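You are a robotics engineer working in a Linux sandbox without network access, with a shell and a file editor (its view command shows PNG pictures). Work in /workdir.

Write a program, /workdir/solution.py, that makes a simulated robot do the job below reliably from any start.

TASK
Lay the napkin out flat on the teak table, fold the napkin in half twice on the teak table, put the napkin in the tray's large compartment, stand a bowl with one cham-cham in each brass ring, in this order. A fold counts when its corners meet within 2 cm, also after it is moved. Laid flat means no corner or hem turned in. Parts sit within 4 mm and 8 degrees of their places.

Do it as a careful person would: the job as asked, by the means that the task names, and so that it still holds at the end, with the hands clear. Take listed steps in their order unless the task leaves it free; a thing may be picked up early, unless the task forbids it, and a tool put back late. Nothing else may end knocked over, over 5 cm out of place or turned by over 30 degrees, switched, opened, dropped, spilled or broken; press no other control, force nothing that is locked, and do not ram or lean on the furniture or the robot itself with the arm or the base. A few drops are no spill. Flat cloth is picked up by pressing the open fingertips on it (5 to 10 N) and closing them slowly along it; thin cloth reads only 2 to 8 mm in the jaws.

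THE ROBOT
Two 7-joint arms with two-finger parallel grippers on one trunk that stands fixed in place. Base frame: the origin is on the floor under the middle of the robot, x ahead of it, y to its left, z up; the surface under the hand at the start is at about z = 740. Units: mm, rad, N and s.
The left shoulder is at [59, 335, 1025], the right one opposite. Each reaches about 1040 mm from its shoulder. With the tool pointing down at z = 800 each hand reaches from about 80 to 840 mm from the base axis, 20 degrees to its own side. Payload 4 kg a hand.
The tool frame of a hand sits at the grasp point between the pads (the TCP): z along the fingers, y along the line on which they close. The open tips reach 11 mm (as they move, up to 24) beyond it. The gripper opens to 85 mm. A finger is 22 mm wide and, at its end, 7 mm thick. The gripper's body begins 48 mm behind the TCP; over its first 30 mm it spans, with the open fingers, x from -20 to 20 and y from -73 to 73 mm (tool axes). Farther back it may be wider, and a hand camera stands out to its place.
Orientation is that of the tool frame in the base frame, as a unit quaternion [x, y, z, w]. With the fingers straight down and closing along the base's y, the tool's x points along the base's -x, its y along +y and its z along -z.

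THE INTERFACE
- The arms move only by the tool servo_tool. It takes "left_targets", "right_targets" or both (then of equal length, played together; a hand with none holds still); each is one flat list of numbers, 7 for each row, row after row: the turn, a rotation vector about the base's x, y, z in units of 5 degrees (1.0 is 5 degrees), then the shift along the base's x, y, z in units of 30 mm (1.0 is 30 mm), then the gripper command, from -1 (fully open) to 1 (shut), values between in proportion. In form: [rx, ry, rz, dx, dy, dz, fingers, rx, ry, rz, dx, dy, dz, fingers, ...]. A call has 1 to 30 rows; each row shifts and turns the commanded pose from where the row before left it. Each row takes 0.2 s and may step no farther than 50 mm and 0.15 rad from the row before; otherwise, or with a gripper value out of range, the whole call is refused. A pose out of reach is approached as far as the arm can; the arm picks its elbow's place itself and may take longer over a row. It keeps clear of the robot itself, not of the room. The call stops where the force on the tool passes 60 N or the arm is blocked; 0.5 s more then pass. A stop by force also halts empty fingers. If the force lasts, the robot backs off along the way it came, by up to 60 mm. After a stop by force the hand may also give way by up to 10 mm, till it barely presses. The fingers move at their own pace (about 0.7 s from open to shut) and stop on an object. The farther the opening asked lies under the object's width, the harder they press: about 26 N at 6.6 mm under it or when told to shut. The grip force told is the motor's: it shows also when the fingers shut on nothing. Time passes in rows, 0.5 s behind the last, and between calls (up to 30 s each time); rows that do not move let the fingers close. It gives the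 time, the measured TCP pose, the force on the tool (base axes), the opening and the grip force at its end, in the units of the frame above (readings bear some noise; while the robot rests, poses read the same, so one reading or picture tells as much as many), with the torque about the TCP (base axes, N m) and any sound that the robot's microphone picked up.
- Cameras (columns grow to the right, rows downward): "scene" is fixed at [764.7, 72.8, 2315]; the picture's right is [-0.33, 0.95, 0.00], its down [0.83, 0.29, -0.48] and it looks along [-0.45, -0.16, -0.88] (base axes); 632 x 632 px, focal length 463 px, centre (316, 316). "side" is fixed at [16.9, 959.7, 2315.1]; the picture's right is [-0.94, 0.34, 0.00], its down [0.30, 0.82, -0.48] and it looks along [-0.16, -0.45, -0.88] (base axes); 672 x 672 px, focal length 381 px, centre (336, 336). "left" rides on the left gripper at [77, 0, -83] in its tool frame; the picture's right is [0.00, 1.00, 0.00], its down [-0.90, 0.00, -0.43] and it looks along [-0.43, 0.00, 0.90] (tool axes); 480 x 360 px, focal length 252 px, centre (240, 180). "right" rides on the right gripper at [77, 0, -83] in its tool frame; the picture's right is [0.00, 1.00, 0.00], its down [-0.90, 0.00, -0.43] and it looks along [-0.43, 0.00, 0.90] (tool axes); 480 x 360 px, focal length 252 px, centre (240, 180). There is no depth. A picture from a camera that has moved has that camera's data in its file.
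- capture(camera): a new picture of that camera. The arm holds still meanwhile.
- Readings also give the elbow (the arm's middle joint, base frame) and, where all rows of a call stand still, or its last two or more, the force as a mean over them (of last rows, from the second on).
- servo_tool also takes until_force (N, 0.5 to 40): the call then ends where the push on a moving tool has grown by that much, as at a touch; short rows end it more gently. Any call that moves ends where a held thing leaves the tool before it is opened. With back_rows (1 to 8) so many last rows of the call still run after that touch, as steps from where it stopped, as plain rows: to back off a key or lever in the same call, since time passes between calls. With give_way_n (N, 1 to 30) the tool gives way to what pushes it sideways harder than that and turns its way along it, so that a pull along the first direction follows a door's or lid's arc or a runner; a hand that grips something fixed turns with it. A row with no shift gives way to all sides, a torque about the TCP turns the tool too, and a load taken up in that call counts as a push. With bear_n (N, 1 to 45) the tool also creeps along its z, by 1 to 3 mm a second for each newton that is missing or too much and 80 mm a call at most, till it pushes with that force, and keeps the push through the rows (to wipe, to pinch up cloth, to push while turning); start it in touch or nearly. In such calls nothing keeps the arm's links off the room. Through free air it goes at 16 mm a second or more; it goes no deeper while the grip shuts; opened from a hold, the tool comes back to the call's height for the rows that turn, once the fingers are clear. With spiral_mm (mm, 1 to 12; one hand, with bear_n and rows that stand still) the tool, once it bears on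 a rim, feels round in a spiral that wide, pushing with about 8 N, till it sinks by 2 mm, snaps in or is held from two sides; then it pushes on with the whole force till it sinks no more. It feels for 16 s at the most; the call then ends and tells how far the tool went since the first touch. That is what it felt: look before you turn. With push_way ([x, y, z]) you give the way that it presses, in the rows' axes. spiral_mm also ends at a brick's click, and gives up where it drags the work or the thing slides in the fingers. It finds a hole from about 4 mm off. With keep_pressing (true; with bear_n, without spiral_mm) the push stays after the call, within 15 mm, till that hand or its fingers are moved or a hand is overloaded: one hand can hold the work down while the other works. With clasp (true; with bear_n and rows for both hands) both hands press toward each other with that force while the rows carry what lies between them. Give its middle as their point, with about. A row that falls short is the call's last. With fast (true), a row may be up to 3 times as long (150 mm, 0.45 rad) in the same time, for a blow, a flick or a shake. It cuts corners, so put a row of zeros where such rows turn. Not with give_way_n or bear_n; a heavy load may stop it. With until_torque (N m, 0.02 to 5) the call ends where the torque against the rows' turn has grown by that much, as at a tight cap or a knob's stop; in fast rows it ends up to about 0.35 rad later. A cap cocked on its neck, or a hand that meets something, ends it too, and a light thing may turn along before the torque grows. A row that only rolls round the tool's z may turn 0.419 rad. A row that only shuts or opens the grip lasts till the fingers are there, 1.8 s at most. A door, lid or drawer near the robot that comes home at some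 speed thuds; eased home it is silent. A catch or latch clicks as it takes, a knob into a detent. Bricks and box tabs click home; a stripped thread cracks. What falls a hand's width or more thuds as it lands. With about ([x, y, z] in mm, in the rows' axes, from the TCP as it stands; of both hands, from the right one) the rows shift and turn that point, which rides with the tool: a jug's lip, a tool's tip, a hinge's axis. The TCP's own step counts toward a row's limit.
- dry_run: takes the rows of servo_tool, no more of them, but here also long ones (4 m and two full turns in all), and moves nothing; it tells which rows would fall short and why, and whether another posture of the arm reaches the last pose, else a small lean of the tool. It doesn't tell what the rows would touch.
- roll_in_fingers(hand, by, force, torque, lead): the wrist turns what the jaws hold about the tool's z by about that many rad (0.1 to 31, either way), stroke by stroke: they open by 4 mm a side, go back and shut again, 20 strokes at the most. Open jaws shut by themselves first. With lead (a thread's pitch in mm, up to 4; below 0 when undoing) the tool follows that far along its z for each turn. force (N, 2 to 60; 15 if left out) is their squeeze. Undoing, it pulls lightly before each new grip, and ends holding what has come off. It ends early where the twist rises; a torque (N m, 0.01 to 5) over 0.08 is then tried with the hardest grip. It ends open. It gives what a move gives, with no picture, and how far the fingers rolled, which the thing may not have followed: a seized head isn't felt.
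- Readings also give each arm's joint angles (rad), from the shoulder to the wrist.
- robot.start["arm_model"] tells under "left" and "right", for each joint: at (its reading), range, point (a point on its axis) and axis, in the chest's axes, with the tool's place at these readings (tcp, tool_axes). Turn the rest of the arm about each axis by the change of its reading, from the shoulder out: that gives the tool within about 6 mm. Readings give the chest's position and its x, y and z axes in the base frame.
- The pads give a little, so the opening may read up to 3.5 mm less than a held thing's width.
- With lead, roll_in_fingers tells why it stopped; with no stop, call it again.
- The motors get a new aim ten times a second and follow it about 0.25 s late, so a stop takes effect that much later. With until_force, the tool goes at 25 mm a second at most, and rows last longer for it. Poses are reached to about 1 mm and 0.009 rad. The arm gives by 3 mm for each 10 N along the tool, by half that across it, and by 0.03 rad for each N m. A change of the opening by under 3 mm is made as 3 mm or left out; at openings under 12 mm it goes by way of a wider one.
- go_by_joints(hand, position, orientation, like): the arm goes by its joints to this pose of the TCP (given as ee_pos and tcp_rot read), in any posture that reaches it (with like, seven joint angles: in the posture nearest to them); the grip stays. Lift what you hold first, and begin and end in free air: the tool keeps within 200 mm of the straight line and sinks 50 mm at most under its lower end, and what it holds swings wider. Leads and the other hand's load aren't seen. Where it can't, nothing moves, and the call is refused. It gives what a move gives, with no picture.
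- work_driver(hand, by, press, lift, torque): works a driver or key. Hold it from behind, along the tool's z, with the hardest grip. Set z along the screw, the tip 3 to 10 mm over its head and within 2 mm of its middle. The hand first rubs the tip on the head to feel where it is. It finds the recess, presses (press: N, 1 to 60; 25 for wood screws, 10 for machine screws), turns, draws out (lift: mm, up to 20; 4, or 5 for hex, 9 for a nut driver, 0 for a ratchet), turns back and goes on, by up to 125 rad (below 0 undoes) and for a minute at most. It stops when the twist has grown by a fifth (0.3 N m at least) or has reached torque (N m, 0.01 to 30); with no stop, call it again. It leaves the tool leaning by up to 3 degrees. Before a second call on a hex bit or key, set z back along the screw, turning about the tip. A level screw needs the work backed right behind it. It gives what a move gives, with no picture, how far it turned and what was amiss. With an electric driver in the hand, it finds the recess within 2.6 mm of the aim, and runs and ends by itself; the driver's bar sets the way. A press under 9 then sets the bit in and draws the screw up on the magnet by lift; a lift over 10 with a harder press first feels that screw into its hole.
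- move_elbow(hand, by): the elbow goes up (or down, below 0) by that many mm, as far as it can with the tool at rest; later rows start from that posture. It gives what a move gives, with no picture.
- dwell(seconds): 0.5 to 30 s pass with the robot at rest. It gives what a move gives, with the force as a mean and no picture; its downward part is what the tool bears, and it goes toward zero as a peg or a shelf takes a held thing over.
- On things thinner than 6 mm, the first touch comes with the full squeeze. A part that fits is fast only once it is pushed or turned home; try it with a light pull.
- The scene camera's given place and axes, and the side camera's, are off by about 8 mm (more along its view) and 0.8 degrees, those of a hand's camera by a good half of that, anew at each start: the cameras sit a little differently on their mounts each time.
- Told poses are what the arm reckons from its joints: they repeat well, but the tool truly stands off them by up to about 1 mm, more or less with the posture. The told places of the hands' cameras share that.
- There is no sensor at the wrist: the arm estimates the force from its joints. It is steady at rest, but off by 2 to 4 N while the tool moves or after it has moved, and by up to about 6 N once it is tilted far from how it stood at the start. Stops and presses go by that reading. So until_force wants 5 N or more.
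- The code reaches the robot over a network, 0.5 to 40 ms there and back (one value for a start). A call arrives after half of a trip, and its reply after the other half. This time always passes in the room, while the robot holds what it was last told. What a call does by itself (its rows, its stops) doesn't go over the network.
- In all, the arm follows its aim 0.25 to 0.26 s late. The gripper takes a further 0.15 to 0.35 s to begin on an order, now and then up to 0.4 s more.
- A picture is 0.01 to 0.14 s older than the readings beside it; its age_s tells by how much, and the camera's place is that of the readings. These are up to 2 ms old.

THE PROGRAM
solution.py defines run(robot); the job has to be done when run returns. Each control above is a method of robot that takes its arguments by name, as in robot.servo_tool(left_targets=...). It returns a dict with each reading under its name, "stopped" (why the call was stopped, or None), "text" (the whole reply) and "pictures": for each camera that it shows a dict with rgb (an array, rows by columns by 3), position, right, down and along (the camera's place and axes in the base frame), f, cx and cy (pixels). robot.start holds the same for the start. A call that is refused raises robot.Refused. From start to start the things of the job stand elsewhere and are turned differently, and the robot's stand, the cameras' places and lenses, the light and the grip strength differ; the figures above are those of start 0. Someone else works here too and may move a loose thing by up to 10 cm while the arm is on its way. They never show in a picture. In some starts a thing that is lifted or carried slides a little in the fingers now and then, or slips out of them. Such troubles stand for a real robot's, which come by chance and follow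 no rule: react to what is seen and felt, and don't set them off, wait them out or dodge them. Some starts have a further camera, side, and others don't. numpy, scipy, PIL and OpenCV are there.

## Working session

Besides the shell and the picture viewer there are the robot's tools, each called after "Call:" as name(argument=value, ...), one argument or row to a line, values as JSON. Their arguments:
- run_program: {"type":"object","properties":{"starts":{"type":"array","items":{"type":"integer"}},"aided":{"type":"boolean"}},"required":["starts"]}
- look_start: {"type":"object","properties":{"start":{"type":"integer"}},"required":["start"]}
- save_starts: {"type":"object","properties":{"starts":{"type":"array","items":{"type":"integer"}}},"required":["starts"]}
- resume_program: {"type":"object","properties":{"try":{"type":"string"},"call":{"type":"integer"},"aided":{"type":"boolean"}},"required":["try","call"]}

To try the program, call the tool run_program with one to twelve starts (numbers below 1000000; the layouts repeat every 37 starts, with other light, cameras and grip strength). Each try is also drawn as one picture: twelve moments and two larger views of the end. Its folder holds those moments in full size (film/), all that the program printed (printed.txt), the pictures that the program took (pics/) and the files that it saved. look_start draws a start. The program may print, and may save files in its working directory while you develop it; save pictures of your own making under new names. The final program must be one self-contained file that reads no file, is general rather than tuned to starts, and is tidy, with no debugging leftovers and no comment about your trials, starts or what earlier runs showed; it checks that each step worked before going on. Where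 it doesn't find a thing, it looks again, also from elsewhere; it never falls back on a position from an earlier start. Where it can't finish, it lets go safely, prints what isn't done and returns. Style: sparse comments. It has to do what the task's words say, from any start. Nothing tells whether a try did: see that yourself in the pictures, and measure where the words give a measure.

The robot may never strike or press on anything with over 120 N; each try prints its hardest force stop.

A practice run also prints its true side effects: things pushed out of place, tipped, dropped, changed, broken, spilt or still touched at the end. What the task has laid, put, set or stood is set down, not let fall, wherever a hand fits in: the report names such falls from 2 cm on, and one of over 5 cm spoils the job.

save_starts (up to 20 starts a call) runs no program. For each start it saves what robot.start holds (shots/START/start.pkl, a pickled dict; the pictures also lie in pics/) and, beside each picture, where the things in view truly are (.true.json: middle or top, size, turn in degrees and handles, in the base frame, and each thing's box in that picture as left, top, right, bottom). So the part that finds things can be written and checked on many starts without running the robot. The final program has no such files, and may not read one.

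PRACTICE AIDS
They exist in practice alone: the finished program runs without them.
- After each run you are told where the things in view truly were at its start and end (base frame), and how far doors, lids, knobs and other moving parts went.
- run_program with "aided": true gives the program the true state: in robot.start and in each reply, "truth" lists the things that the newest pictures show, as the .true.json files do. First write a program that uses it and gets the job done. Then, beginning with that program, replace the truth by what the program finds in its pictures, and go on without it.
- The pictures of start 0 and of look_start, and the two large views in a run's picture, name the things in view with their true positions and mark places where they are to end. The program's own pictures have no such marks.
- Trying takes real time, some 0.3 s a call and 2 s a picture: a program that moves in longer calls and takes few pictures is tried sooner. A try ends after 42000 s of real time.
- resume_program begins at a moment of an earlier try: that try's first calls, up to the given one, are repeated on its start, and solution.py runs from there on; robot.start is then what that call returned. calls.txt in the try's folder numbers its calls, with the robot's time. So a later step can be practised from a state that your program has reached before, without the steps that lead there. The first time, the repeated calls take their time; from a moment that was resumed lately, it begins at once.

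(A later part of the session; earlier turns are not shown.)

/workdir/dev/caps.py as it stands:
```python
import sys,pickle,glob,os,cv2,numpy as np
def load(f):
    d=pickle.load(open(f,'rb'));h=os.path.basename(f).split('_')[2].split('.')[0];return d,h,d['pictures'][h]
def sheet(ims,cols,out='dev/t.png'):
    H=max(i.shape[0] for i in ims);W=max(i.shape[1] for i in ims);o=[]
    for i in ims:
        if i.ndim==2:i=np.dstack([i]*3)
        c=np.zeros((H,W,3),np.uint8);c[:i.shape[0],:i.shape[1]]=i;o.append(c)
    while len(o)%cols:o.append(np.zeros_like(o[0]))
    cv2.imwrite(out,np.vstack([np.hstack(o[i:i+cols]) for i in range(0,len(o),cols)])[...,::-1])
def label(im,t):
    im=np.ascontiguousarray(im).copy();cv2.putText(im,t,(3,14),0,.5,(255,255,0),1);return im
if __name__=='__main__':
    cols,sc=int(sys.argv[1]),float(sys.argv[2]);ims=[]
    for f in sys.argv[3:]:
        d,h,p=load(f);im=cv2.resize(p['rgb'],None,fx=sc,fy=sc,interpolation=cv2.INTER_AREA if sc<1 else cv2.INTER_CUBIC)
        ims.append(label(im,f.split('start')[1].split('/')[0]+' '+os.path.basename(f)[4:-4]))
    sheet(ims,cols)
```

```bash
cd /workdir; cat dev/p3.py; cat dev/tail.py dev/x41.py dev/x42.py dev/x44.py dev/mk.sh dev/b.sh dev/r.sh
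```

```text
# ---------------------------------------------------------------- the table

class Scene:
    """What was last seen on the teak table."""

    def __init__(self, arms):
        self.arms = arms
        self.table = self.tray = self.plate = self.napkin = None
        self.bowls, self.shots, self.serving = [], [], False

    def look_pair(self, centre, spread, distance):
        self.arms.travel({hand: view(hand, np.array([centre[0], centre[1] + spread * side, TABLE]), distance, 90 * side)
                          for hand, side in SIDE.items()})
        return [self.arms.look(hand) for hand in HANDS]

    def look_at(self, hand, at, distance, yaw=None):
        """A plan of the level of this point, from a camera above it."""
        if yaw is None:
            yaw = nearest(yaws(hand, at, self.arms.pose[hand][3], 10), self.arms.pose[hand][3])
        self.arms.travel({hand: view(hand, at, distance, yaw)})
        return Plan([self.arms.look(hand)], at[2], at, 0.5 * distance, distance / 300)

    def look_wide(self, centre):
        self.shots += self.look_pair((np.clip(centre[0] - 60, 450, 640), np.clip(centre[1], -280, 330)), 300, 500)

    def find_top(self):
        """Looks down from above the table's middle, as far as that is known, until the middle stays where it is."""
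        first = [Shot(self.arms.robot.start['pictures'][hand], self.arms.offsets[hand]) for hand in HANDS]
        aim = None
        for blind in ((600, 0), (600, -250), (600, 300), (450, 0)):
            self.table = find_table(Plan(self.shots + first, TABLE, (600, 0), (500, 900), 4))
            centre = blind if self.table is None else self.table.mean(0)
            if aim is not None and norm(np.subtract(centre, aim)) < 90:
                return
            aim = centre
            self.look_wide(aim)
        if self.table is None:
            raise Trouble('the teak table cannot be found')

    def survey(self):
        self.shots = []
        for shift in ((0, 0), (-120, 50), (120, -50)):
            if self.table is None:
                self.find_top()
            else:
                self.look_wide(self.table.mean(0) + shift)
            self.arms.wall = self.table[1, 0] + 5
            near = self.table.mean(0) - (70, 0) + shift if self.napkin is None or any(shift) else self.napkin
            self.shots += self.look_pair(near, 95, 340)
            missing = self.take_stock()
            if not missing:
                return
        raise Trouble(f'{missing} cannot be found')

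    def take_stock(self):
        """Finds the things in the survey's shots; tells what is missing."""
        area = self.table.mean(0), (self.table[1] - self.table[0]) / 2 + 30, 1.5
        plan = Plan(self.shots, TRAY_RIM, *area)
        tray, plates = find_tray(plan, inside(self.table, plan.xy, 20)), find_dishes(plan, PLATE_RADIUS, inside(self.table, plan.xy, 30))
        if tray is None or not plates:
            return 'the tray' if plates else 'the plate'
        self.tray, self.plate = tray, plates[0]
        plan = Plan(self.shots, TABLE + BOWL_HEIGHT, *area)
        bowls = find_dishes(plan, BOWL_RADIUS, inside(self.table, plan.xy, 15) & ~plan.within(self.plate, 90))
        bowls = [bowl for bowl in bowls if self.serving or not inside(tray, bowl)]
        if len(bowls) < 2:
            return 'a bowl'
        self.bowls = bowls[:2]
        plan = Plan(self.shots, CLOTH, *area)
        try:
            self.napkin = Cloth(plan, self.off_dishes(plan)).centre
        except Trouble:
            return 'the napkin'

    def dishes(self):
        return [(self.plate, PLATE_RADIUS)] + [(bowl, BOWL_RADIUS) for bowl in self.bowls]

    def off_dishes(self, plan):
        return np.all([inside(self.table, plan.xy, -20)] + [~plan.within(c, radius + 6) for c, radius in self.dishes()], 0)

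    def disturbed(self, shots, cloth):
        """Whether a dish or the tray shows where there was none."""
        for z, radius, known in ((PLATE_RIM, PLATE_RADIUS, [self.plate]), (TABLE + BOWL_HEIGHT, BOWL_RADIUS, self.bowls)):
            plan = Plan(shots, z, self.napkin, 300, 1.5)
            allowed = inside(self.table, plan.xy, 20) & ~inside(self.tray, plan.xy) & (cloth.plan.at(cloth.mask, plan.xy) < 0.5)
            found = find_dishes(plan, radius, allowed & (radius == PLATE_RADIUS or ~plan.within(self.plate, 90)))
            if any(norm(nearest(known, centre) - centre) > 25 for centre in found):
                return True
        return (plan.teal & inside(self.table, plan.xy) & ~inside(self.tray, plan.xy, -25)).sum() * plan.scale ** 2 > 1500

    def look_at_napkin(self, shots=None):
        for distance in (340, 340, 440, 520, 340):
            if distance > 500:
                self.survey()
            shots = shots or self.look_pair(self.napkin, 0.28 * distance, distance)
            with contextlib.suppress(Trouble):
                plan = Plan(shots, CLOTH, self.napkin, 260, 1.0)
                cloth = Cloth(plan, self.off_dishes(plan))
                self.napkin = cloth.centre
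                if cloth.whole:
                    if self.disturbed(shots, cloth):
                        self.survey()
                    return cloth
            shots = None
        raise Trouble('the napkin cannot be seen whole')

    def floor(self, xy):
        if inside(self.tray, xy):
            return TRAY_FLOOR
        return PLATE_FLOOR if norm(xy - self.plate) < PLATE_RADIUS - 10 else TABLE

    def free(self, xy, margin):
        """Whether a place is this far from the table's edges, the dishes and the tray's walls."""
        low, high = self.tray
        compartment = np.array([(high[0] - TRAY_SIZE[1], low[1]), high])
        return (inside(self.table, xy, margin) and all(norm(xy - centre) > radius + margin for centre, radius in self.dishes())
                and (not inside(self.tray, xy, -margin) or inside(compartment, xy, margin + 6)))

    def free_spot(self, bowl, hands, near, leftmost=-np.inf):
        """The free place nearest to a point where these hands can stand and take this bowl."""
        spots = np.mgrid[tuple(slice(low + 65, high - 65, 10) for low, high in self.table.T)].reshape(2, -1).T
        good = ~inside(self.tray, spots, -70) & (spots[:, 1] > leftmost)
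        others = [dish for dish in self.dishes() if norm(dish[0] - bowl) > 30]
        for centre, radius in others + ([] if inside(self.tray, self.napkin) else [(self.napkin, 130)]):
            good &= np.linalg.norm(spots - centre, axis=1) > radius + BOWL_RADIUS + 25
        for hand in hands:
            good &= abs(np.linalg.norm(spots - SHOULDER[hand][:2], axis=1) - 485) < 205
        if not good.any():
            raise Trouble('there is no free place for a bowl')
        return nearest(spots[good], near)


def inside(box, xy, margin=0):
    return ((xy > box[0] + margin) & (xy < box[1] - margin)).all(-1)


def nearer_hand(xy):
    return 'left' if xy[1] > 0 else 'right'


# ---------------------------------------------------------------- bowls and sweets

class Server:
    """Moves the dishes and the cham-chams."""

    def __init__(self, scene):
        self.scene, self.arms = scene, scene.arms
        self.rings, self.taken_from = [], {}

    def find_bowl(self, hand, index, yaw=None):
        """Looks into a bowl and notes its place; tells how many cham-chams it holds."""
        bowls = self.scene.bowls
        for distance in (210, 380, 210):
            rim = self.scene.floor(bowls[index]) + BOWL_HEIGHT
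            plan = self.scene.look_at(hand, np.append(bowls[index], rim), distance, yaw)
            found = find_dishes(plan, BOWL_RADIUS, ~plan.within(bowls[1 - index], 50) & ~plan.within(self.scene.plate, 70))
            if found:
                moved, bowls[index] = norm(found[0] - bowls[index]), found[0]
                if moved < 25 and distance < 300:
                    plan = Plan(plan.shots, rim - 14, found[0], 60, 0.8)
                    return len(find_sweets(plan, plan.within(found[0], 19)))
        raise Trouble('a bowl is not where it was')

    def find_loose_sweet(self):
        """The hand for a cham-cham that is in no bowl, its centre and its heading."""
        scene = self.scene

        def loose(plan):
            allowed = [inside(scene.table, plan.xy)] + [~plan.within(bowl, BOWL_RADIUS + 8) for bowl in scene.bowls]
            return find_sweets(plan, np.all(allowed, 0))

        def places():
            yield scene.plate
            scene.survey()
            plan = Plan(scene.shots, TABLE + 12, scene.table.mean(0), (scene.table[1] - scene.table[0]) / 2, 1.5)
            yield from (centre for centre, _ in loose(plan))
            yield from (scene.plate, *scene.bowls, (scene.plate + np.mean(scene.bowls, 0)) / 2)

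        for place in places():
            hand = nearer_hand(place + (0, 100))
            for distance in (270, 190, 190):
                found = loose(scene.look_at(hand, np.append(place, scene.floor(place) + SWEET_HEIGHT / 2), distance))
                if not found:
                    break
                centre, along = min(found, key=lambda sweet: norm(sweet[0] - place))
                if distance < 200 and norm(centre - place) < 15:
                    return hand, centre, along
                place = centre
        raise Trouble('no loose cham-cham can be found')

    def take(self, hand, grip, squeezed, thickness):
        """Comes down round a thing, grips it and lifts it just clear of the dishes."""
        arms = self.arms
        above = leaned(hand, changed(grip, z=TABLE + 65))
        arms.move({hand: above}, {hand: changed(grip, z=grip[2] + 22), 'step': 22}, {hand: grip, 'step': 11})
        self.taken_from[hand] = grip
        arms.move({hand: changed(grip, width=squeezed), 'rows': 3}, rest=2)
        if abs(arms.width(hand) - thickness) > 4:
            raise Trouble('the grip missed')
        lift = TABLE + CARRY - self.scene.floor(grip[:2])
        arms.move({hand: changed(grip, z=grip[2] + lift, width=squeezed), 'step': 14})

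    def carry(self, hand, to):
        arms = self.arms
        thickness = arms.width(hand)
        arms.move(*(dict(leg, step=32) for leg in arms.route(arms.pose, {hand: to})), rest=2)
        if arms.width(hand) < thickness - 2:
            raise Trouble('a thing has slipped out')

    def set_down(self, hand, at):
        held = self.arms.pose[hand][6]
        self.arms.move({hand: changed(at, z=at[2] + 7, width=held), 'step': 14},
                       {hand: changed(at, width=held), 'step': 4}, rest=2)
        self.taken_from.pop(hand, None)
        self.arms.move({hand: at, 'rows': 3}, {}, {hand: changed(at, z=at[2] + 30), 'step': 15})

    def put_back(self):
        """Returns whatever a hand still holds to where it came from."""
        for hand, grip in list(self.taken_from.items()):
            del self.taken_from[hand]
            held = self.arms.pose[hand]
            if self.arms.width(hand) > held[6] + 1.5:
                height = grip[2] + TABLE + CARRY - self.scene.floor(grip[:2])
                self.arms.move({hand: changed(held, z=height), 'step': 14})
                self.carry(hand, changed(grip, z=height, width=held[6]))
                self.set_down(hand, grip)

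    def fill(self, index):
        """Sees to it that a bowl holds a cham-cham."""
        scene, arms = self.scene, self.arms
        if self.find_bowl(nearer_hand(scene.bowls[index]), index):
            return
        hand, centre, along = self.find_loose_sweet()
        bowl = scene.bowls[index]
        yaw = nearest(yaws(hand, centre, along, 180), arms.pose[hand][3])
        grip = leaned(hand, pose(centre, scene.floor(centre) + 5, yaw, 40), most=16)
        arms.travel({hand: changed(grip, z=CLEAR)})
        self.take(hand, grip, SWEET_WIDTH - 3, SWEET_WIDTH)
        yaw = nearest(yaws(hand, bowl, yaw, 10), yaw)
        self.carry(hand, leaned(hand, changed(arms.pose[hand], bowl + 45 * way(yaw) - centre) + (0, 0, 0, yaw - grip[3], 0, 0, 0)))
        plan = Plan([arms.look(hand)], scene.floor(bowl) + BOWL_HEIGHT, bowl, 90, 0.8)
        found = find_dishes(plan, BOWL_RADIUS, plan.within(bowl, 40))
        if not found:
            raise Trouble('a bowl is not where it was')
        scene.bowls[index] = found[0]
        down = leaned(hand, pose(found[0], scene.floor(bowl) + 9.5, yaw, 34), most=16)
        self.carry(hand, changed(down, z=arms.pose[hand][2], width=arms.pose[hand][6]))
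        self.set_down(hand, down)
        if not self.find_bowl(hand, index):
            raise Trouble('the cham-cham is not in the bowl')

    def bowl_grips(self, hand, index, goal):
        """Poses for taking a bowl and for standing it at the goal, leaning alike so that it stays level."""
        scene = self.scene
        others = [dish for k, dish in enumerate(scene.dishes()) if k != index + 1]

        def options(place, lean):
            for yaw in yaws(hand, place, 0, 15):
                grip = pose(place, scene.floor(place) + 15, yaw, OPEN, lean * way(yaw))
                fingers = [place + side * 46 * way(yaw + 90) for side in (1, -1)]
                free = all(norm(finger - centre) > radius + 13 for finger in fingers for centre, radius in others)
                across = not inside(scene.tray, place) or abs(way(yaw)[0]) > 0.6
                if free and across and reaches(hand, grip) and reaches(hand, changed(grip, z=grip[2] + CARRY)):
                    yield grip

        for lean in sorted(range(-15, 16, 3), key=abs):
            pairs = list(itertools.product(options(scene.bowls[index], lean), options(goal, lean)))
            if pairs:
                return min(pairs, key=lambda pair: abs(pair[0][3] - pair[1][3]) + 0.3 * abs(pair[1][3] - 160 * SIDE[hand]))

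    def held_at(self, hand):
        """How far the rim of the held bowl lies ahead of the fingertips, or None where it does not show."""
        p = self.arms.pose[hand]
        plan = Plan([self.arms.look(hand, past_fingers=True)], TABLE + CARRY + BOWL_HEIGHT, p, 60, 0.5)
        seen = plan.peaks(plan.ovals(BOWL_RADIUS, BOWL_RADIUS)[0] * plan.within(p[:2], 16), 0.3, 50)
        return (seen[0] - p[:2]) @ way(p[3]) if seen else None

    def move_bowl(self, hand, index, goal, ring=None):
        scene, arms = self.scene, self.arms
        grips = self.bowl_grips(hand, index, goal)
        if grips:
            sweets = self.find_bowl(hand, index, grips[0][3])
            grips = self.bowl_grips(hand, index, goal)
        if not grips:
            raise Trouble('a bowl cannot be gripped')
        grip, down = grips
        arms.travel({hand: changed(grip, z=CLEAR)})
        self.take(hand, grip, 68, 2 * BOWL_RADIUS)
        held, before = changed(down, z=arms.pose[hand][2], width=68), self.held_at(hand)
        if ring is not None:
            self.carry(hand, leaned(hand, changed(held, 50 * way(held[3]))))
            found = find_rings(Plan([arms.look(hand)], RING_TOP, goal, 85, 0.5))
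            if not found or norm(nearest(found, goal) - goal) > 30:
                raise Trouble('a ring is not where it was')
            goal = self.rings[ring] = nearest(found, goal)
        self.carry(hand, changed(held, goal - held[:2]))
        after = self.held_at(hand)
        slide = 0 if after is None else after - np.clip(before or 0, -5, 5)
        self.set_down(hand, changed(down, goal - slide * way(held[3]) - down[:2]))
        scene.bowls[index] = goal
        if self.find_bowl(hand, index, down[3]) < sweets:
            raise Trouble('a cham-cham has left its bowl')

    def find_places(self):
        """Notes the rings; one that a bowl hides is taken to be where it was, unless the tray has moved."""
        scene = self.scene
        middle = np.array([scene.tray[0, 0] + 55, scene.tray[:, 1].mean(), RING_TOP])
        hand = nearer_hand(middle)
        for yaw in (90, 270, 180):
            self.arms.travel({hand: view(hand, middle, 300, yaw * SIDE[hand])})
            rings = find_rings(Plan([self.arms.look(hand)], RING_TOP, middle, (110, 130), 0.6))
            for bowl in scene.bowls:
                if inside(scene.tray, bowl) and all(norm(bowl - ring) > 50 for ring in rings):
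                    rings.append(nearest([ring for ring in self.rings if norm(ring - bowl) < 25] or [bowl], bowl))
            if len(rings) == 2:
                self.rings = sorted(rings, key=lambda ring: ring[1])
                return
        raise Trouble('the rings cannot be found')

    def stand(self, index, ring):
        """Takes a bowl to a ring, by way of the table where no hand reaches both, until it sits in its middle."""
        scene = self.scene
        for _ in range(4):
            bowl, goal = scene.bowls[index], self.rings[ring]
            hands = [hand for hand in (nearer_hand(goal), OTHER[nearer_hand(goal)]) if self.bowl_grips(hand, index, goal)]
            if not hands:
                self.move_bowl(nearer_hand(bowl), index, scene.free_spot(bowl, HANDS, (bowl + goal) / 2))
                continue
            self.move_bowl(hands[0], index, goal, ring)
            if norm(scene.bowls[index] - self.rings[ring]) < 3.2:
                return
        raise Trouble('a bowl does not sit in its ring')

    def serve(self):
        scene = self.scene
        scene.survey()
        for index in (0, 1):
            self.fill(index)
        self.find_places()
        scene.serving = True
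        order = min(((0, 1), (1, 0)), key=lambda order: sum(
            np.sqrt(norm(scene.bowls[index] - ring)) for index, ring in zip(order, self.rings)))
        for ring, index in enumerate(order):
            if norm(scene.bowls[index] - self.rings[ring]) > 3.2:
                self.stand(index, ring)
        for ring, index in enumerate(order):
            sweets = self.find_bowl(nearer_hand(self.rings[ring]), index)
            if sweets != 1 or norm(scene.bowls[index] - self.rings[ring]) > 6:
                raise Trouble('a ring is not served')

    def push_plate(self, by):
        """Slides the plate to the left with shut fingers."""
        hand = 'left'
        plan = self.scene.look_at(hand, np.append(self.scene.plate, PLATE_RIM), 300, 180)
        found = find_dishes(plan, PLATE_RADIUS)
        if not found or norm(found[0] - self.scene.plate) > 15:
            raise Trouble('the plate is not where it was')
        start = leaned(hand, pose(found[0] - (0, PLATE_RADIUS + 17), TABLE + 7, 180, 0))
        end = leaned(hand, changed(start, (0, by + 9)))
        self.arms.travel({hand: changed(start, z=CLEAR)})
        self.arms.move({hand: changed(start, z=TABLE + 35)}, {hand: start, 'step': 14}, {hand: end, 'step': 5}, {},
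                       {hand: changed(end, (0, -8)), 'step': 8})
        self.scene.plate = found[0] + (0, by)


# ======== practice only
import os, pickle, time, traceback, functools
np.set_printoptions(precision=1, suppress=True, linewidth=200)
LOG = open('log.txt', 'w', buffering=1)
RUN, START = int(os.path.basename(os.getcwd()).split('_')[0]), int(os.getcwd().split('start')[-1].split('_')[0])
D = dict(n=0, depth=0, calls=0, truth={}, step='', t=0, scene=None)
def log(*a): print(' ' * D['depth'] + ' '.join(str(x) for x in a), file=LOG)
def meet(q):
    q = np.array(q); return [round(norm(q[i] - q[j])) for i, j in ((0, 1), (1, 2), (2, 3), (3, 0), (0, 2), (1, 3))]
class Proxy:
    def __init__(s, r): s.r = r; s.start = r.start; s.Refused = r.Refused
    def __getattr__(s, name):
        def call(**kw):
            D['calls'] += 1; rep = getattr(s.r, name)(**kw); D['t'] = rep.get('time', D['t'])
            if name == 'capture':
                h = kw['camera']; f = f"cap_{D['n']:03d}_{h}_{D['step']}.pkl"; D['n'] += 1
                pickle.dump(dict(D['arms'].reading, **rep, offsets=D['arms'].offsets), open(f, 'wb'))
                for t in rep.get('truth', []): D['truth'][t['name']] = [u for u in rep['truth'] if u['name'] == t['name']]
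                log(f"#{D['calls']}", f)
            else:
                hs = [h for h in HANDS if h + '_targets' in kw or kw.get('hand') == h]
                odd = [l[:200] for l in rep['text'].split('\n') if 'out of reach' in l or 'sound' in l or 'heard' in l]
                log(f"#{D['calls']}", name[:5], rep['time'], *(f"{h[0]} {np.array(rep[h + '_ee_pos'])} F{np.array(rep[h + '_ft_force'])} w{rep[h + '_grip_width']}/{rep[h + '_grip_force']}" for h in hs), rep['stopped'] or '', odd or '')
            return rep
        return call
def traced(cls, *names):
    for name in names:
        def wrap(f, name=name):
            @functools.wraps(f)
            def g(s, *a, **k):
                if name in ('spread', 'toss', 'fold_first', 'fold_second', 'stow', 'smooth', 'serve', 'comb') and D['scene']:
                    save = dict(axes=getattr(s, 'axes', None), order=D.get('order'), offsets=D['arms'].offsets, pose=D['arms'].pose, **{x: getattr(D['scene'], x) for x in ('table', 'tray', 'plate', 'bowls', 'napkin')})
                    pickle.dump(save, open(f"state_{D['calls']}_{name}.pkl", 'wb'))
                log('>', name, *[x for x in a if isinstance(x, (str, int, float, dict, np.ndarray)) and 'Corner' not in str(x)]); D['depth'] += 1; old = D['step']; D['step'] = name
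                try: r = f(s, *a, **k)
                except Trouble as e: log('TROUBLE', e); D['last'] = name + '!'; raise
                finally: D['depth'] -= 1; D['step'] = old
                T = D['truth']
                if name == 'look_at_napkin':
                    log('= cloth', r.centre, 'area %.3f' % (r.area / NAPKIN ** 2), r.whole, 'flat', r.lies_flat(), 'rect', np.sort(cv2.minAreaRect(r.outline.astype('f'))[1]), 'quad', r.quadrangle().round().astype(int).tolist(), [(k.place.round().astype(int).tolist(), round(float(k.square), 2), round(float(k.pattern), 2)) for k in r.corners])
                    if 'napkin' in T: t = T['napkin'][0]; log('= TRUE', np.array(t['own_corners']).astype(int).tolist(), t['lies_open'], t['top_z'], 'meet', meet(t['own_corners']))
                    D['looks'] = D.get('looks', 0) + 1
                    pickle.dump(dict(rgb=r.plan.rgb.astype('u1'), origin=r.plan.origin, outline=r.outline, corners=[(k.place, k.square, k.pattern) for k in r.corners], truth=T.get('napkin'), after=D.get('last', '') + D.get('tag', '')), open(f"cloth_{D['looks']:02d}.pkl", 'wb'))
                elif name == 'survey':
                    log('= table', s.table.ravel(), 'tray', s.tray.ravel(), 'plate', s.plate, 'bowls', *s.bowls, 'napkin', s.napkin)
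                    log('= TRUE', {n: [t['centre'][:2] for t in T.get(n, [])] for n in ('teal tray', 'sweets plate', 'steel katori bowl')})
                elif name == 'find_bowl': log('= bowl', s.scene.bowls[a[1]], r, 'rings', *s.rings, 'TRUE', [t['centre'] for t in T.get('steel katori bowl', [])])
                elif r is not None and name != 'lay_flat': log('=', r)
                if name in ('spread', 'pull_apart', 'toss', 'fold_first', 'fold_second', 'stow', 'smooth', 'comb', 'align'): D['last'] = name + (' '.join(map(str, a[1:])) if name == 'spread' else '')
                return r
            return g
        setattr(cls, name, wrap(getattr(cls, name)))
traced(Scene, 'survey', 'look_at_napkin')
traced(Server, 'find_bowl', 'find_loose_sweet', 'fill', 'move_bowl', 'find_places', 'stand', 'serve', 'push_plate', 'put_back')
traced(Folder, 'centred', 'pinch', 'pull_apart', 'spread', 'toss', 'let_go', 'fold_first', 'fold_second', 'stow', 'smooth')
_arms, _scene = Arms.__init__, Scene.__init__
def _a(s, robot): D['arms'] = s; _arms(s, robot)
def _s(s, arms): D['scene'] = s; _scene(s, arms)
Arms.__init__, Scene.__init__ = _a, _s
_run = run
def run(robot):
    t = time.time()
    try: globals().get('trial', _run)(Proxy(robot))
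    except Exception as e: log(traceback.format_exc()); print('EXC', repr(e))
    log('real', round(time.time() - t))
def true_corners(robot):
    rep = robot.r.capture(camera='left'); D['calls'] += 1
    t = [t for t in rep.get('truth', []) if t['name'] == 'napkin']
    return np.array(t[0]['own_corners'], float) if t else np.full((4, 3), 0.0)
def rel(K, axes):
    K = K[D['order']]; uv = ((K[:, :2] - K[2, :2]) @ axes.T).round().astype(int)
    return 'max %d  A %s B %s D %s z %s' % (max(meet(K)), uv[0], uv[1], uv[3], (K[:, 2] - 740).round().astype(int))
def say(s, what):
    K = true_corners(D['robot']); log('STAGE', what, rel(K, s.axes), 'C', K[D['order'][2]][:2].round().astype(int), 'w', [D['arms'].width(h) for h in HANDS])
traced(Folder, 'align', 'inset', 'comb')
LIMIT, SERVE, ONCE, PEEK = 420, False, True, True
def wrap(robot):
    D['robot'] = robot
    last = lambda: np.array(D['truth']['napkin'][0]['own_corners'], float)
    _p, _l, _g, _pl = Folder.pinch, Folder.landing, Folder.let_pleats_go, Folder.plough
    def pinch(s, grips, *a, **k):
        _p(s, grips, *a, **k)
        if D['step'] == 'stow': say(s, 'stow held')
        if D['step'] in ('stow', 'fold_second') and PEEK: [s.arms.look(h) for h in grips]
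    def landing(s, hold, end, along, sides):
        r = _l(s, hold, end, along, sides); say(s, 'aim %s %.1f' % ((r[1] - end).round(), heading(r[2]) - heading(along))); return r
    def go(s, *a):
        say(s, 'placed'); _g(s, *a); say(s, 'freed')
        if PEEK: [s.arms.look(h) for h in HANDS]
    def plough(s, *a):
        _pl(s, *a); say(s, 'ploughed')
        if PEEK: [s.arms.look(h) for h in HANDS]
    Folder.pinch, Folder.landing, Folder.let_pleats_go, Folder.plough = pinch, landing, go, plough
    def combed(s):
        say(s, 'combed')
        if PEEK: s.arms.look('left')
    Folder.combed = combed
    _a = Folder.attempt
    def attempt(s, step, cloth):
        name = step.__name__
        if D['t'] > LIMIT and name == 'open_up': raise Trouble('enough')
        if name == 'fold_first':
            D['order'] = [int(np.argmin(np.linalg.norm(last()[:, :2] - cloth.quadrangle()[i], axis=1))) for i in ((0, 3, 2, 1) if cloth.shear() < 0 else (3, 0, 1, 2))]
            log('ORDER', D['order'], 'shear', round(cloth.shear()))
        cloth = _a(s, step, cloth)
        rect = np.sort(cv2.minAreaRect(cloth.outline.astype('f'))[1]).round().astype(int)
        if name == 'fold_first':
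            K = last()[D['order']]; f = lambda d: np.append(s.axes @ d[:2], d[2]).round().astype(int)
            log('RESULT strip', 'crease', s.CREASE, 'u', int(s.axes[0, 1]), 'B-A', f(K[1] - K[0]), 'C-D', f(K[2] - K[3]), 'len', round(norm(K[1] - K[2])), round(norm(K[0] - K[3])), 'rect', rect, 'skew', round(cloth.skew()), 'C', K[2])
        if name in ('fold_second', 'align', 'smooth', 'stow', 'comb'):
            axes = cloth.square(s.axes)[1]
            log('RESULT', name[-6:], rel(last(), axes), 'short', cloth.shortfall(s.axes).round().astype(int), 'rect', rect, 'v', round(heading(axes[1])))
        return cloth
    Folder.attempt = attempt
    _fs = Folder.fold_and_stow
    def fs(s):
        if D['t'] > LIMIT or D.get('once'): raise Trouble('enough')
        D['once'] = ONCE
        _fs(s)
    Folder.fold_and_stow = fs
    if not SERVE: Server.serve = lambda s: None
def trial(robot):
    Folder.CREASE = bool(START % 2)
    wrap(robot); _run(robot)
def trial(robot):
    scene, folder = resumed(robot)
    wrap(robot)
    cloth = scene.look_at_napkin()
    cloth = folder.attempt(folder.fold_second, cloth)
    cloth = folder.finish(cloth)
    cloth = folder.tidy(folder.attempt(folder.stow, cloth))
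def trial(robot):
    scene, s = resumed(robot)
    wrap(robot); arms = s.arms; D['step'] = 'fold_second'
    arms.pose = {h: arms.measured(h, 30) for h in HANDS}
    along = way(arms.pose['left'][3] - 270)
    hold = Hold({h: pose(p, 0, p[3], 0, 5 * SIDE[h] * -left_of(along)) for h, p in arms.pose.items()})
    end = hold.centre - 45 * along + 8 * s.axes[0] * 0
    scene.napkin = end; say(s, 'before')
    s.open_hems(hold, end, along)
    D['last'] = 'fold_second'
    cloth = s.attempt(s.align, scene.look_at_napkin())
#!/bin/bash
cd /workdir; cat dev/p1.py dev/p2.py dev/p3.py dev/p4.py dev/tail.py "$@" > solution.py; python3 -m py_compile solution.py && wc -l solution.py
#!/bin/bash
cd /workdir; for d in runs/$1_*; do echo "== ${d##*start} $(grep -c '> spread' $d/log.txt) spreads $(grep -h ORDER $d/log.txt | tr -d ' ' | tr '\n' ' ')"; grep -hE "${2:-RESULT|TROUB|Error}" $d/log.txt | sed 's/^ *//; s/RESULT //; s/STAGE /  /; s/  */ /g; s/\[ /[/g' | cut -c1-120 | head -${3:-12}; done
#!/bin/bash
# r.sh run n: stage lines + last n pictures of each hand
cd /workdir; date +%T; d=$(ls -d runs/$1_* | tail -1); grep -hE 'STAGE|RESULT|TROUB|Error' $d/log.txt | sed 's/^ *//' | cut -c1-160
python3 dev/z.py $2 ${4:-0.8} 60 20 420 300 $(ls $d/cap_*left_${3:-fold_second}.pkl | tail -$2) $(ls $d/cap_*right_${3:-fold_second}.pkl | tail -$2)
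```

```bash
cd /workdir; cat dev/f4.py; cat dev/emb.py; cat dev/t29.py | head -60; ls runs/095_start797 | head -80
```

```text
import sys,glob,pickle,cv2,numpy as np,re
sys.path.insert(0,'/workdir/dev')
from caps import sheet,label
# f4.py cols size regex glob [half]: first look after that step in each run
cols,size,what=int(sys.argv[1]),int(sys.argv[2]),sys.argv[3];ims=[];h=int(sys.argv[5]) if len(sys.argv)>5 else 120
for r in sorted(glob.glob(sys.argv[4])):
    for f in sorted(glob.glob(r+'/cloth_*.pkl')):
        d=pickle.load(open(f,'rb'))
        if not re.search(what,d['after']): continue
        im=d['rgb'].astype('f');im=np.ascontiguousarray((255*np.clip(im/np.percentile(im,99),0,1)**.9).astype('u1'))
        lo,hi=d['outline'].min(0),d['outline'].max(0);c=(lo+hi)/2-d['origin'];k=size/(2*h)
        im=cv2.warpAffine(im,np.array([[k,0,size/2-k*c[1]],[0,k,size/2-k*c[0]]]),(size,size),flags=cv2.INTER_CUBIC)
        px=lambda p:tuple(int(round(v)) for v in ((np.array(p[:2])-d['origin']-c)*k+size/2)[::-1])
        if d['truth']:
            for i,p in enumerate(d['truth'][0]['own_corners']): cv2.circle(im,px(p),3,[(255,0,0),(0,200,0),(0,0,255),(255,0,255)][i],-1)
        ims.append(label(im,f.split('start')[1][:3]));break
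sheet(ims,cols)
# usage: emb.py state.pkl... -> dev/states.py  (states as literals, keyed by (start, call))
import sys,pickle,base64,re
out={}
for f in sys.argv[1:]:
    s=int(f.split('start')[1].split('/')[0]);out[s]=base64.b64encode(open(f,'rb').read()).decode()
open('/workdir/dev/states.py','w').write('STATES = '+repr(out)+'''
def resumed(robot):
    import base64
    d = pickle.loads(base64.b64decode(STATES[START]))
    arms = Arms.__new__(Arms); arms.robot, arms.reading, arms.offsets, arms.pose = robot, dict(robot.start), d['offsets'], d['pose']; D['arms'] = arms; arms.drift, arms.wall = {}, d['table'][1, 0] + 5
    scene = Scene(arms)
    for k in ('table', 'tray', 'plate', 'bowls', 'napkin'): setattr(scene, k, d[k])
    folder = Folder(scene, Server(scene)); D['order'] = d.get('order') or ORDERS.get(START)
    folder.axes = np.array([(0., 1), (1, 0)]) if d.get('axes') is None else d['axes']
    return scene, folder
def side_pose(hand, at, direction, distance=300, lean=60):
    d = way(direction); p = pose((0, 0), 0, nearest([direction + 180 + k * 360 for k in (-1, 0, 1)], 180 * SIDE[hand]), OPEN, lean * d)
    tcp, turn = tool_frame(p)
    p[:3] = at - turn.apply(CAMERA_AT + distance * np.array([-0.174, 0, 0.985])) - tcp
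    return p
''')
orders={}
for f in sys.argv[1:]:
    m=re.search(r'ORDER (\[.*?\])',open(f.rsplit('/',1)[0]+'/log.txt').read())
    if m: orders[int(f.split('start')[1].split('/')[0])]=eval(m[1])
open('/workdir/dev/states.py','a').write('ORDERS = %r\n'%orders)
exec(open('/workdir/dev/t17.py').read().split('_fold=Folder.fold')[0])
np.set_printoptions(precision=0,suppress=True)
tables=set()
for k in range(37):
    d=json.load(open(glob.glob(f'/workdir/shots/{k}/pics/*scene*.true.json')[0]));d=d if isinstance(d,list) else d['things']
    tables|={tuple((t.get('centre') or t.get('top'))[:2]) for t in d if t['name']=='teak table'}
class P:
    def edge(s,p,*a): return p
for c,sh in itertools.product(sorted(tables),(-1,1)):
    Rect.shear=lambda s:sh
    c=np.array(c);arms=FakeArms();sc=Scene(arms);sc.table=c+np.outer((-.5,.5),TABLE_SIZE);sc.tray=c+(-100,-308)+np.outer((-.5,.5),TRAY_SIZE);sc.plate=c+(60,-203+343+70);sc.bowls=[c+(-200,-203+370+38)]
    arms.wall=sc.table[1,0]+5;f=Folder(sc,None);f.centred=lambda h,g:g;f.below=lambda *a:P();o=[];flat=Rect(f.middle,155,155);f.stretch=lambda half,xy,h:by_corners(114)
    for name,job in dict(f1=lambda:f.fold_first(flat),f2=lambda:f.fold_second(Rect(sc.napkin,158,80)),al=lambda:f.align(Rect(sc.napkin,80,80)),sm=lambda:f.smooth(Rect(sc.napkin,80,80)),st=lambda:f.stow(Rect(sc.napkin,80,80)),sm2=lambda:f.smooth(Rect(sc.napkin,80,80))).items():
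        arms.travel({h:view(h,np.array([f.middle[0],f.lane+95*sd,TABLE]),340,90*sd) for h,sd in SIDE.items()});arms.reset()
        try: job();o.append(f'{name} l{arms.lean:.0f}/{arms.low:.0f} g{arms.gap:.0f}'+(f' STEP{arms.step:.0f}' if arms.step>49.5 else '')+(f' FAR{arms.bad:.0f}' if arms.bad>726 else ''))
        except Exception as t: o.append(name+' X '+str(t)[-24:])
    print(c,sh,'|'.join(o))
calls.txt
cap_000_left_survey.pkl
cap_001_right_survey.pkl
cap_002_left_survey.pkl
cap_003_right_survey.pkl
cap_004_left_push_plate.pkl
cap_005_left_look_at_napkin.pkl
cap_006_right_look_at_napkin.pkl
cap_007_left_look_at_napkin.pkl
cap_008_right_look_at_napkin.pkl
cap_009_left_look_at_napkin.pkl
cap_010_right_look_at_napkin.pkl
cap_011_left_look_at_napkin.pkl
cap_012_right_look_at_napkin.pkl
cap_013_left_look_at_napkin.pkl
cap_014_right_look_at_napkin.pkl
cap_015_left_look_at_napkin.pkl
cap_016_right_look_at_napkin.pkl
cap_017_left_look_at_napkin.pkl
cap_018_right_look_at_napkin.pkl
cap_019_left_look_at_napkin.pkl
cap_020_right_look_at_napkin.pkl
cap_021_left_look_at_napkin.pkl
cap_022_right_look_at_napkin.pkl
cap_023_left_look_at_napkin.pkl
cap_024_right_look_at_napkin.pkl
cap_025_left_look_at_napkin.pkl
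cap_026_right_look_at_napkin.pkl
cloth_01.pkl
cloth_02.pkl
cloth_03.pkl
cloth_04.pkl
cloth_05.pkl
cloth_06.pkl
cloth_07.pkl
cloth_08.pkl
cloth_09.pkl
cloth_10.pkl
cloth_11.pkl
film
film.png
log.txt
pics
printed.txt
solution.py
state_118_spread.pkl
state_136_spread.pkl
state_159_spread.pkl
state_182_spread.pkl
state_30_spread.pkl
state_50_spread.pkl
state_73_spread.pkl
state_98_spread.pkl
```

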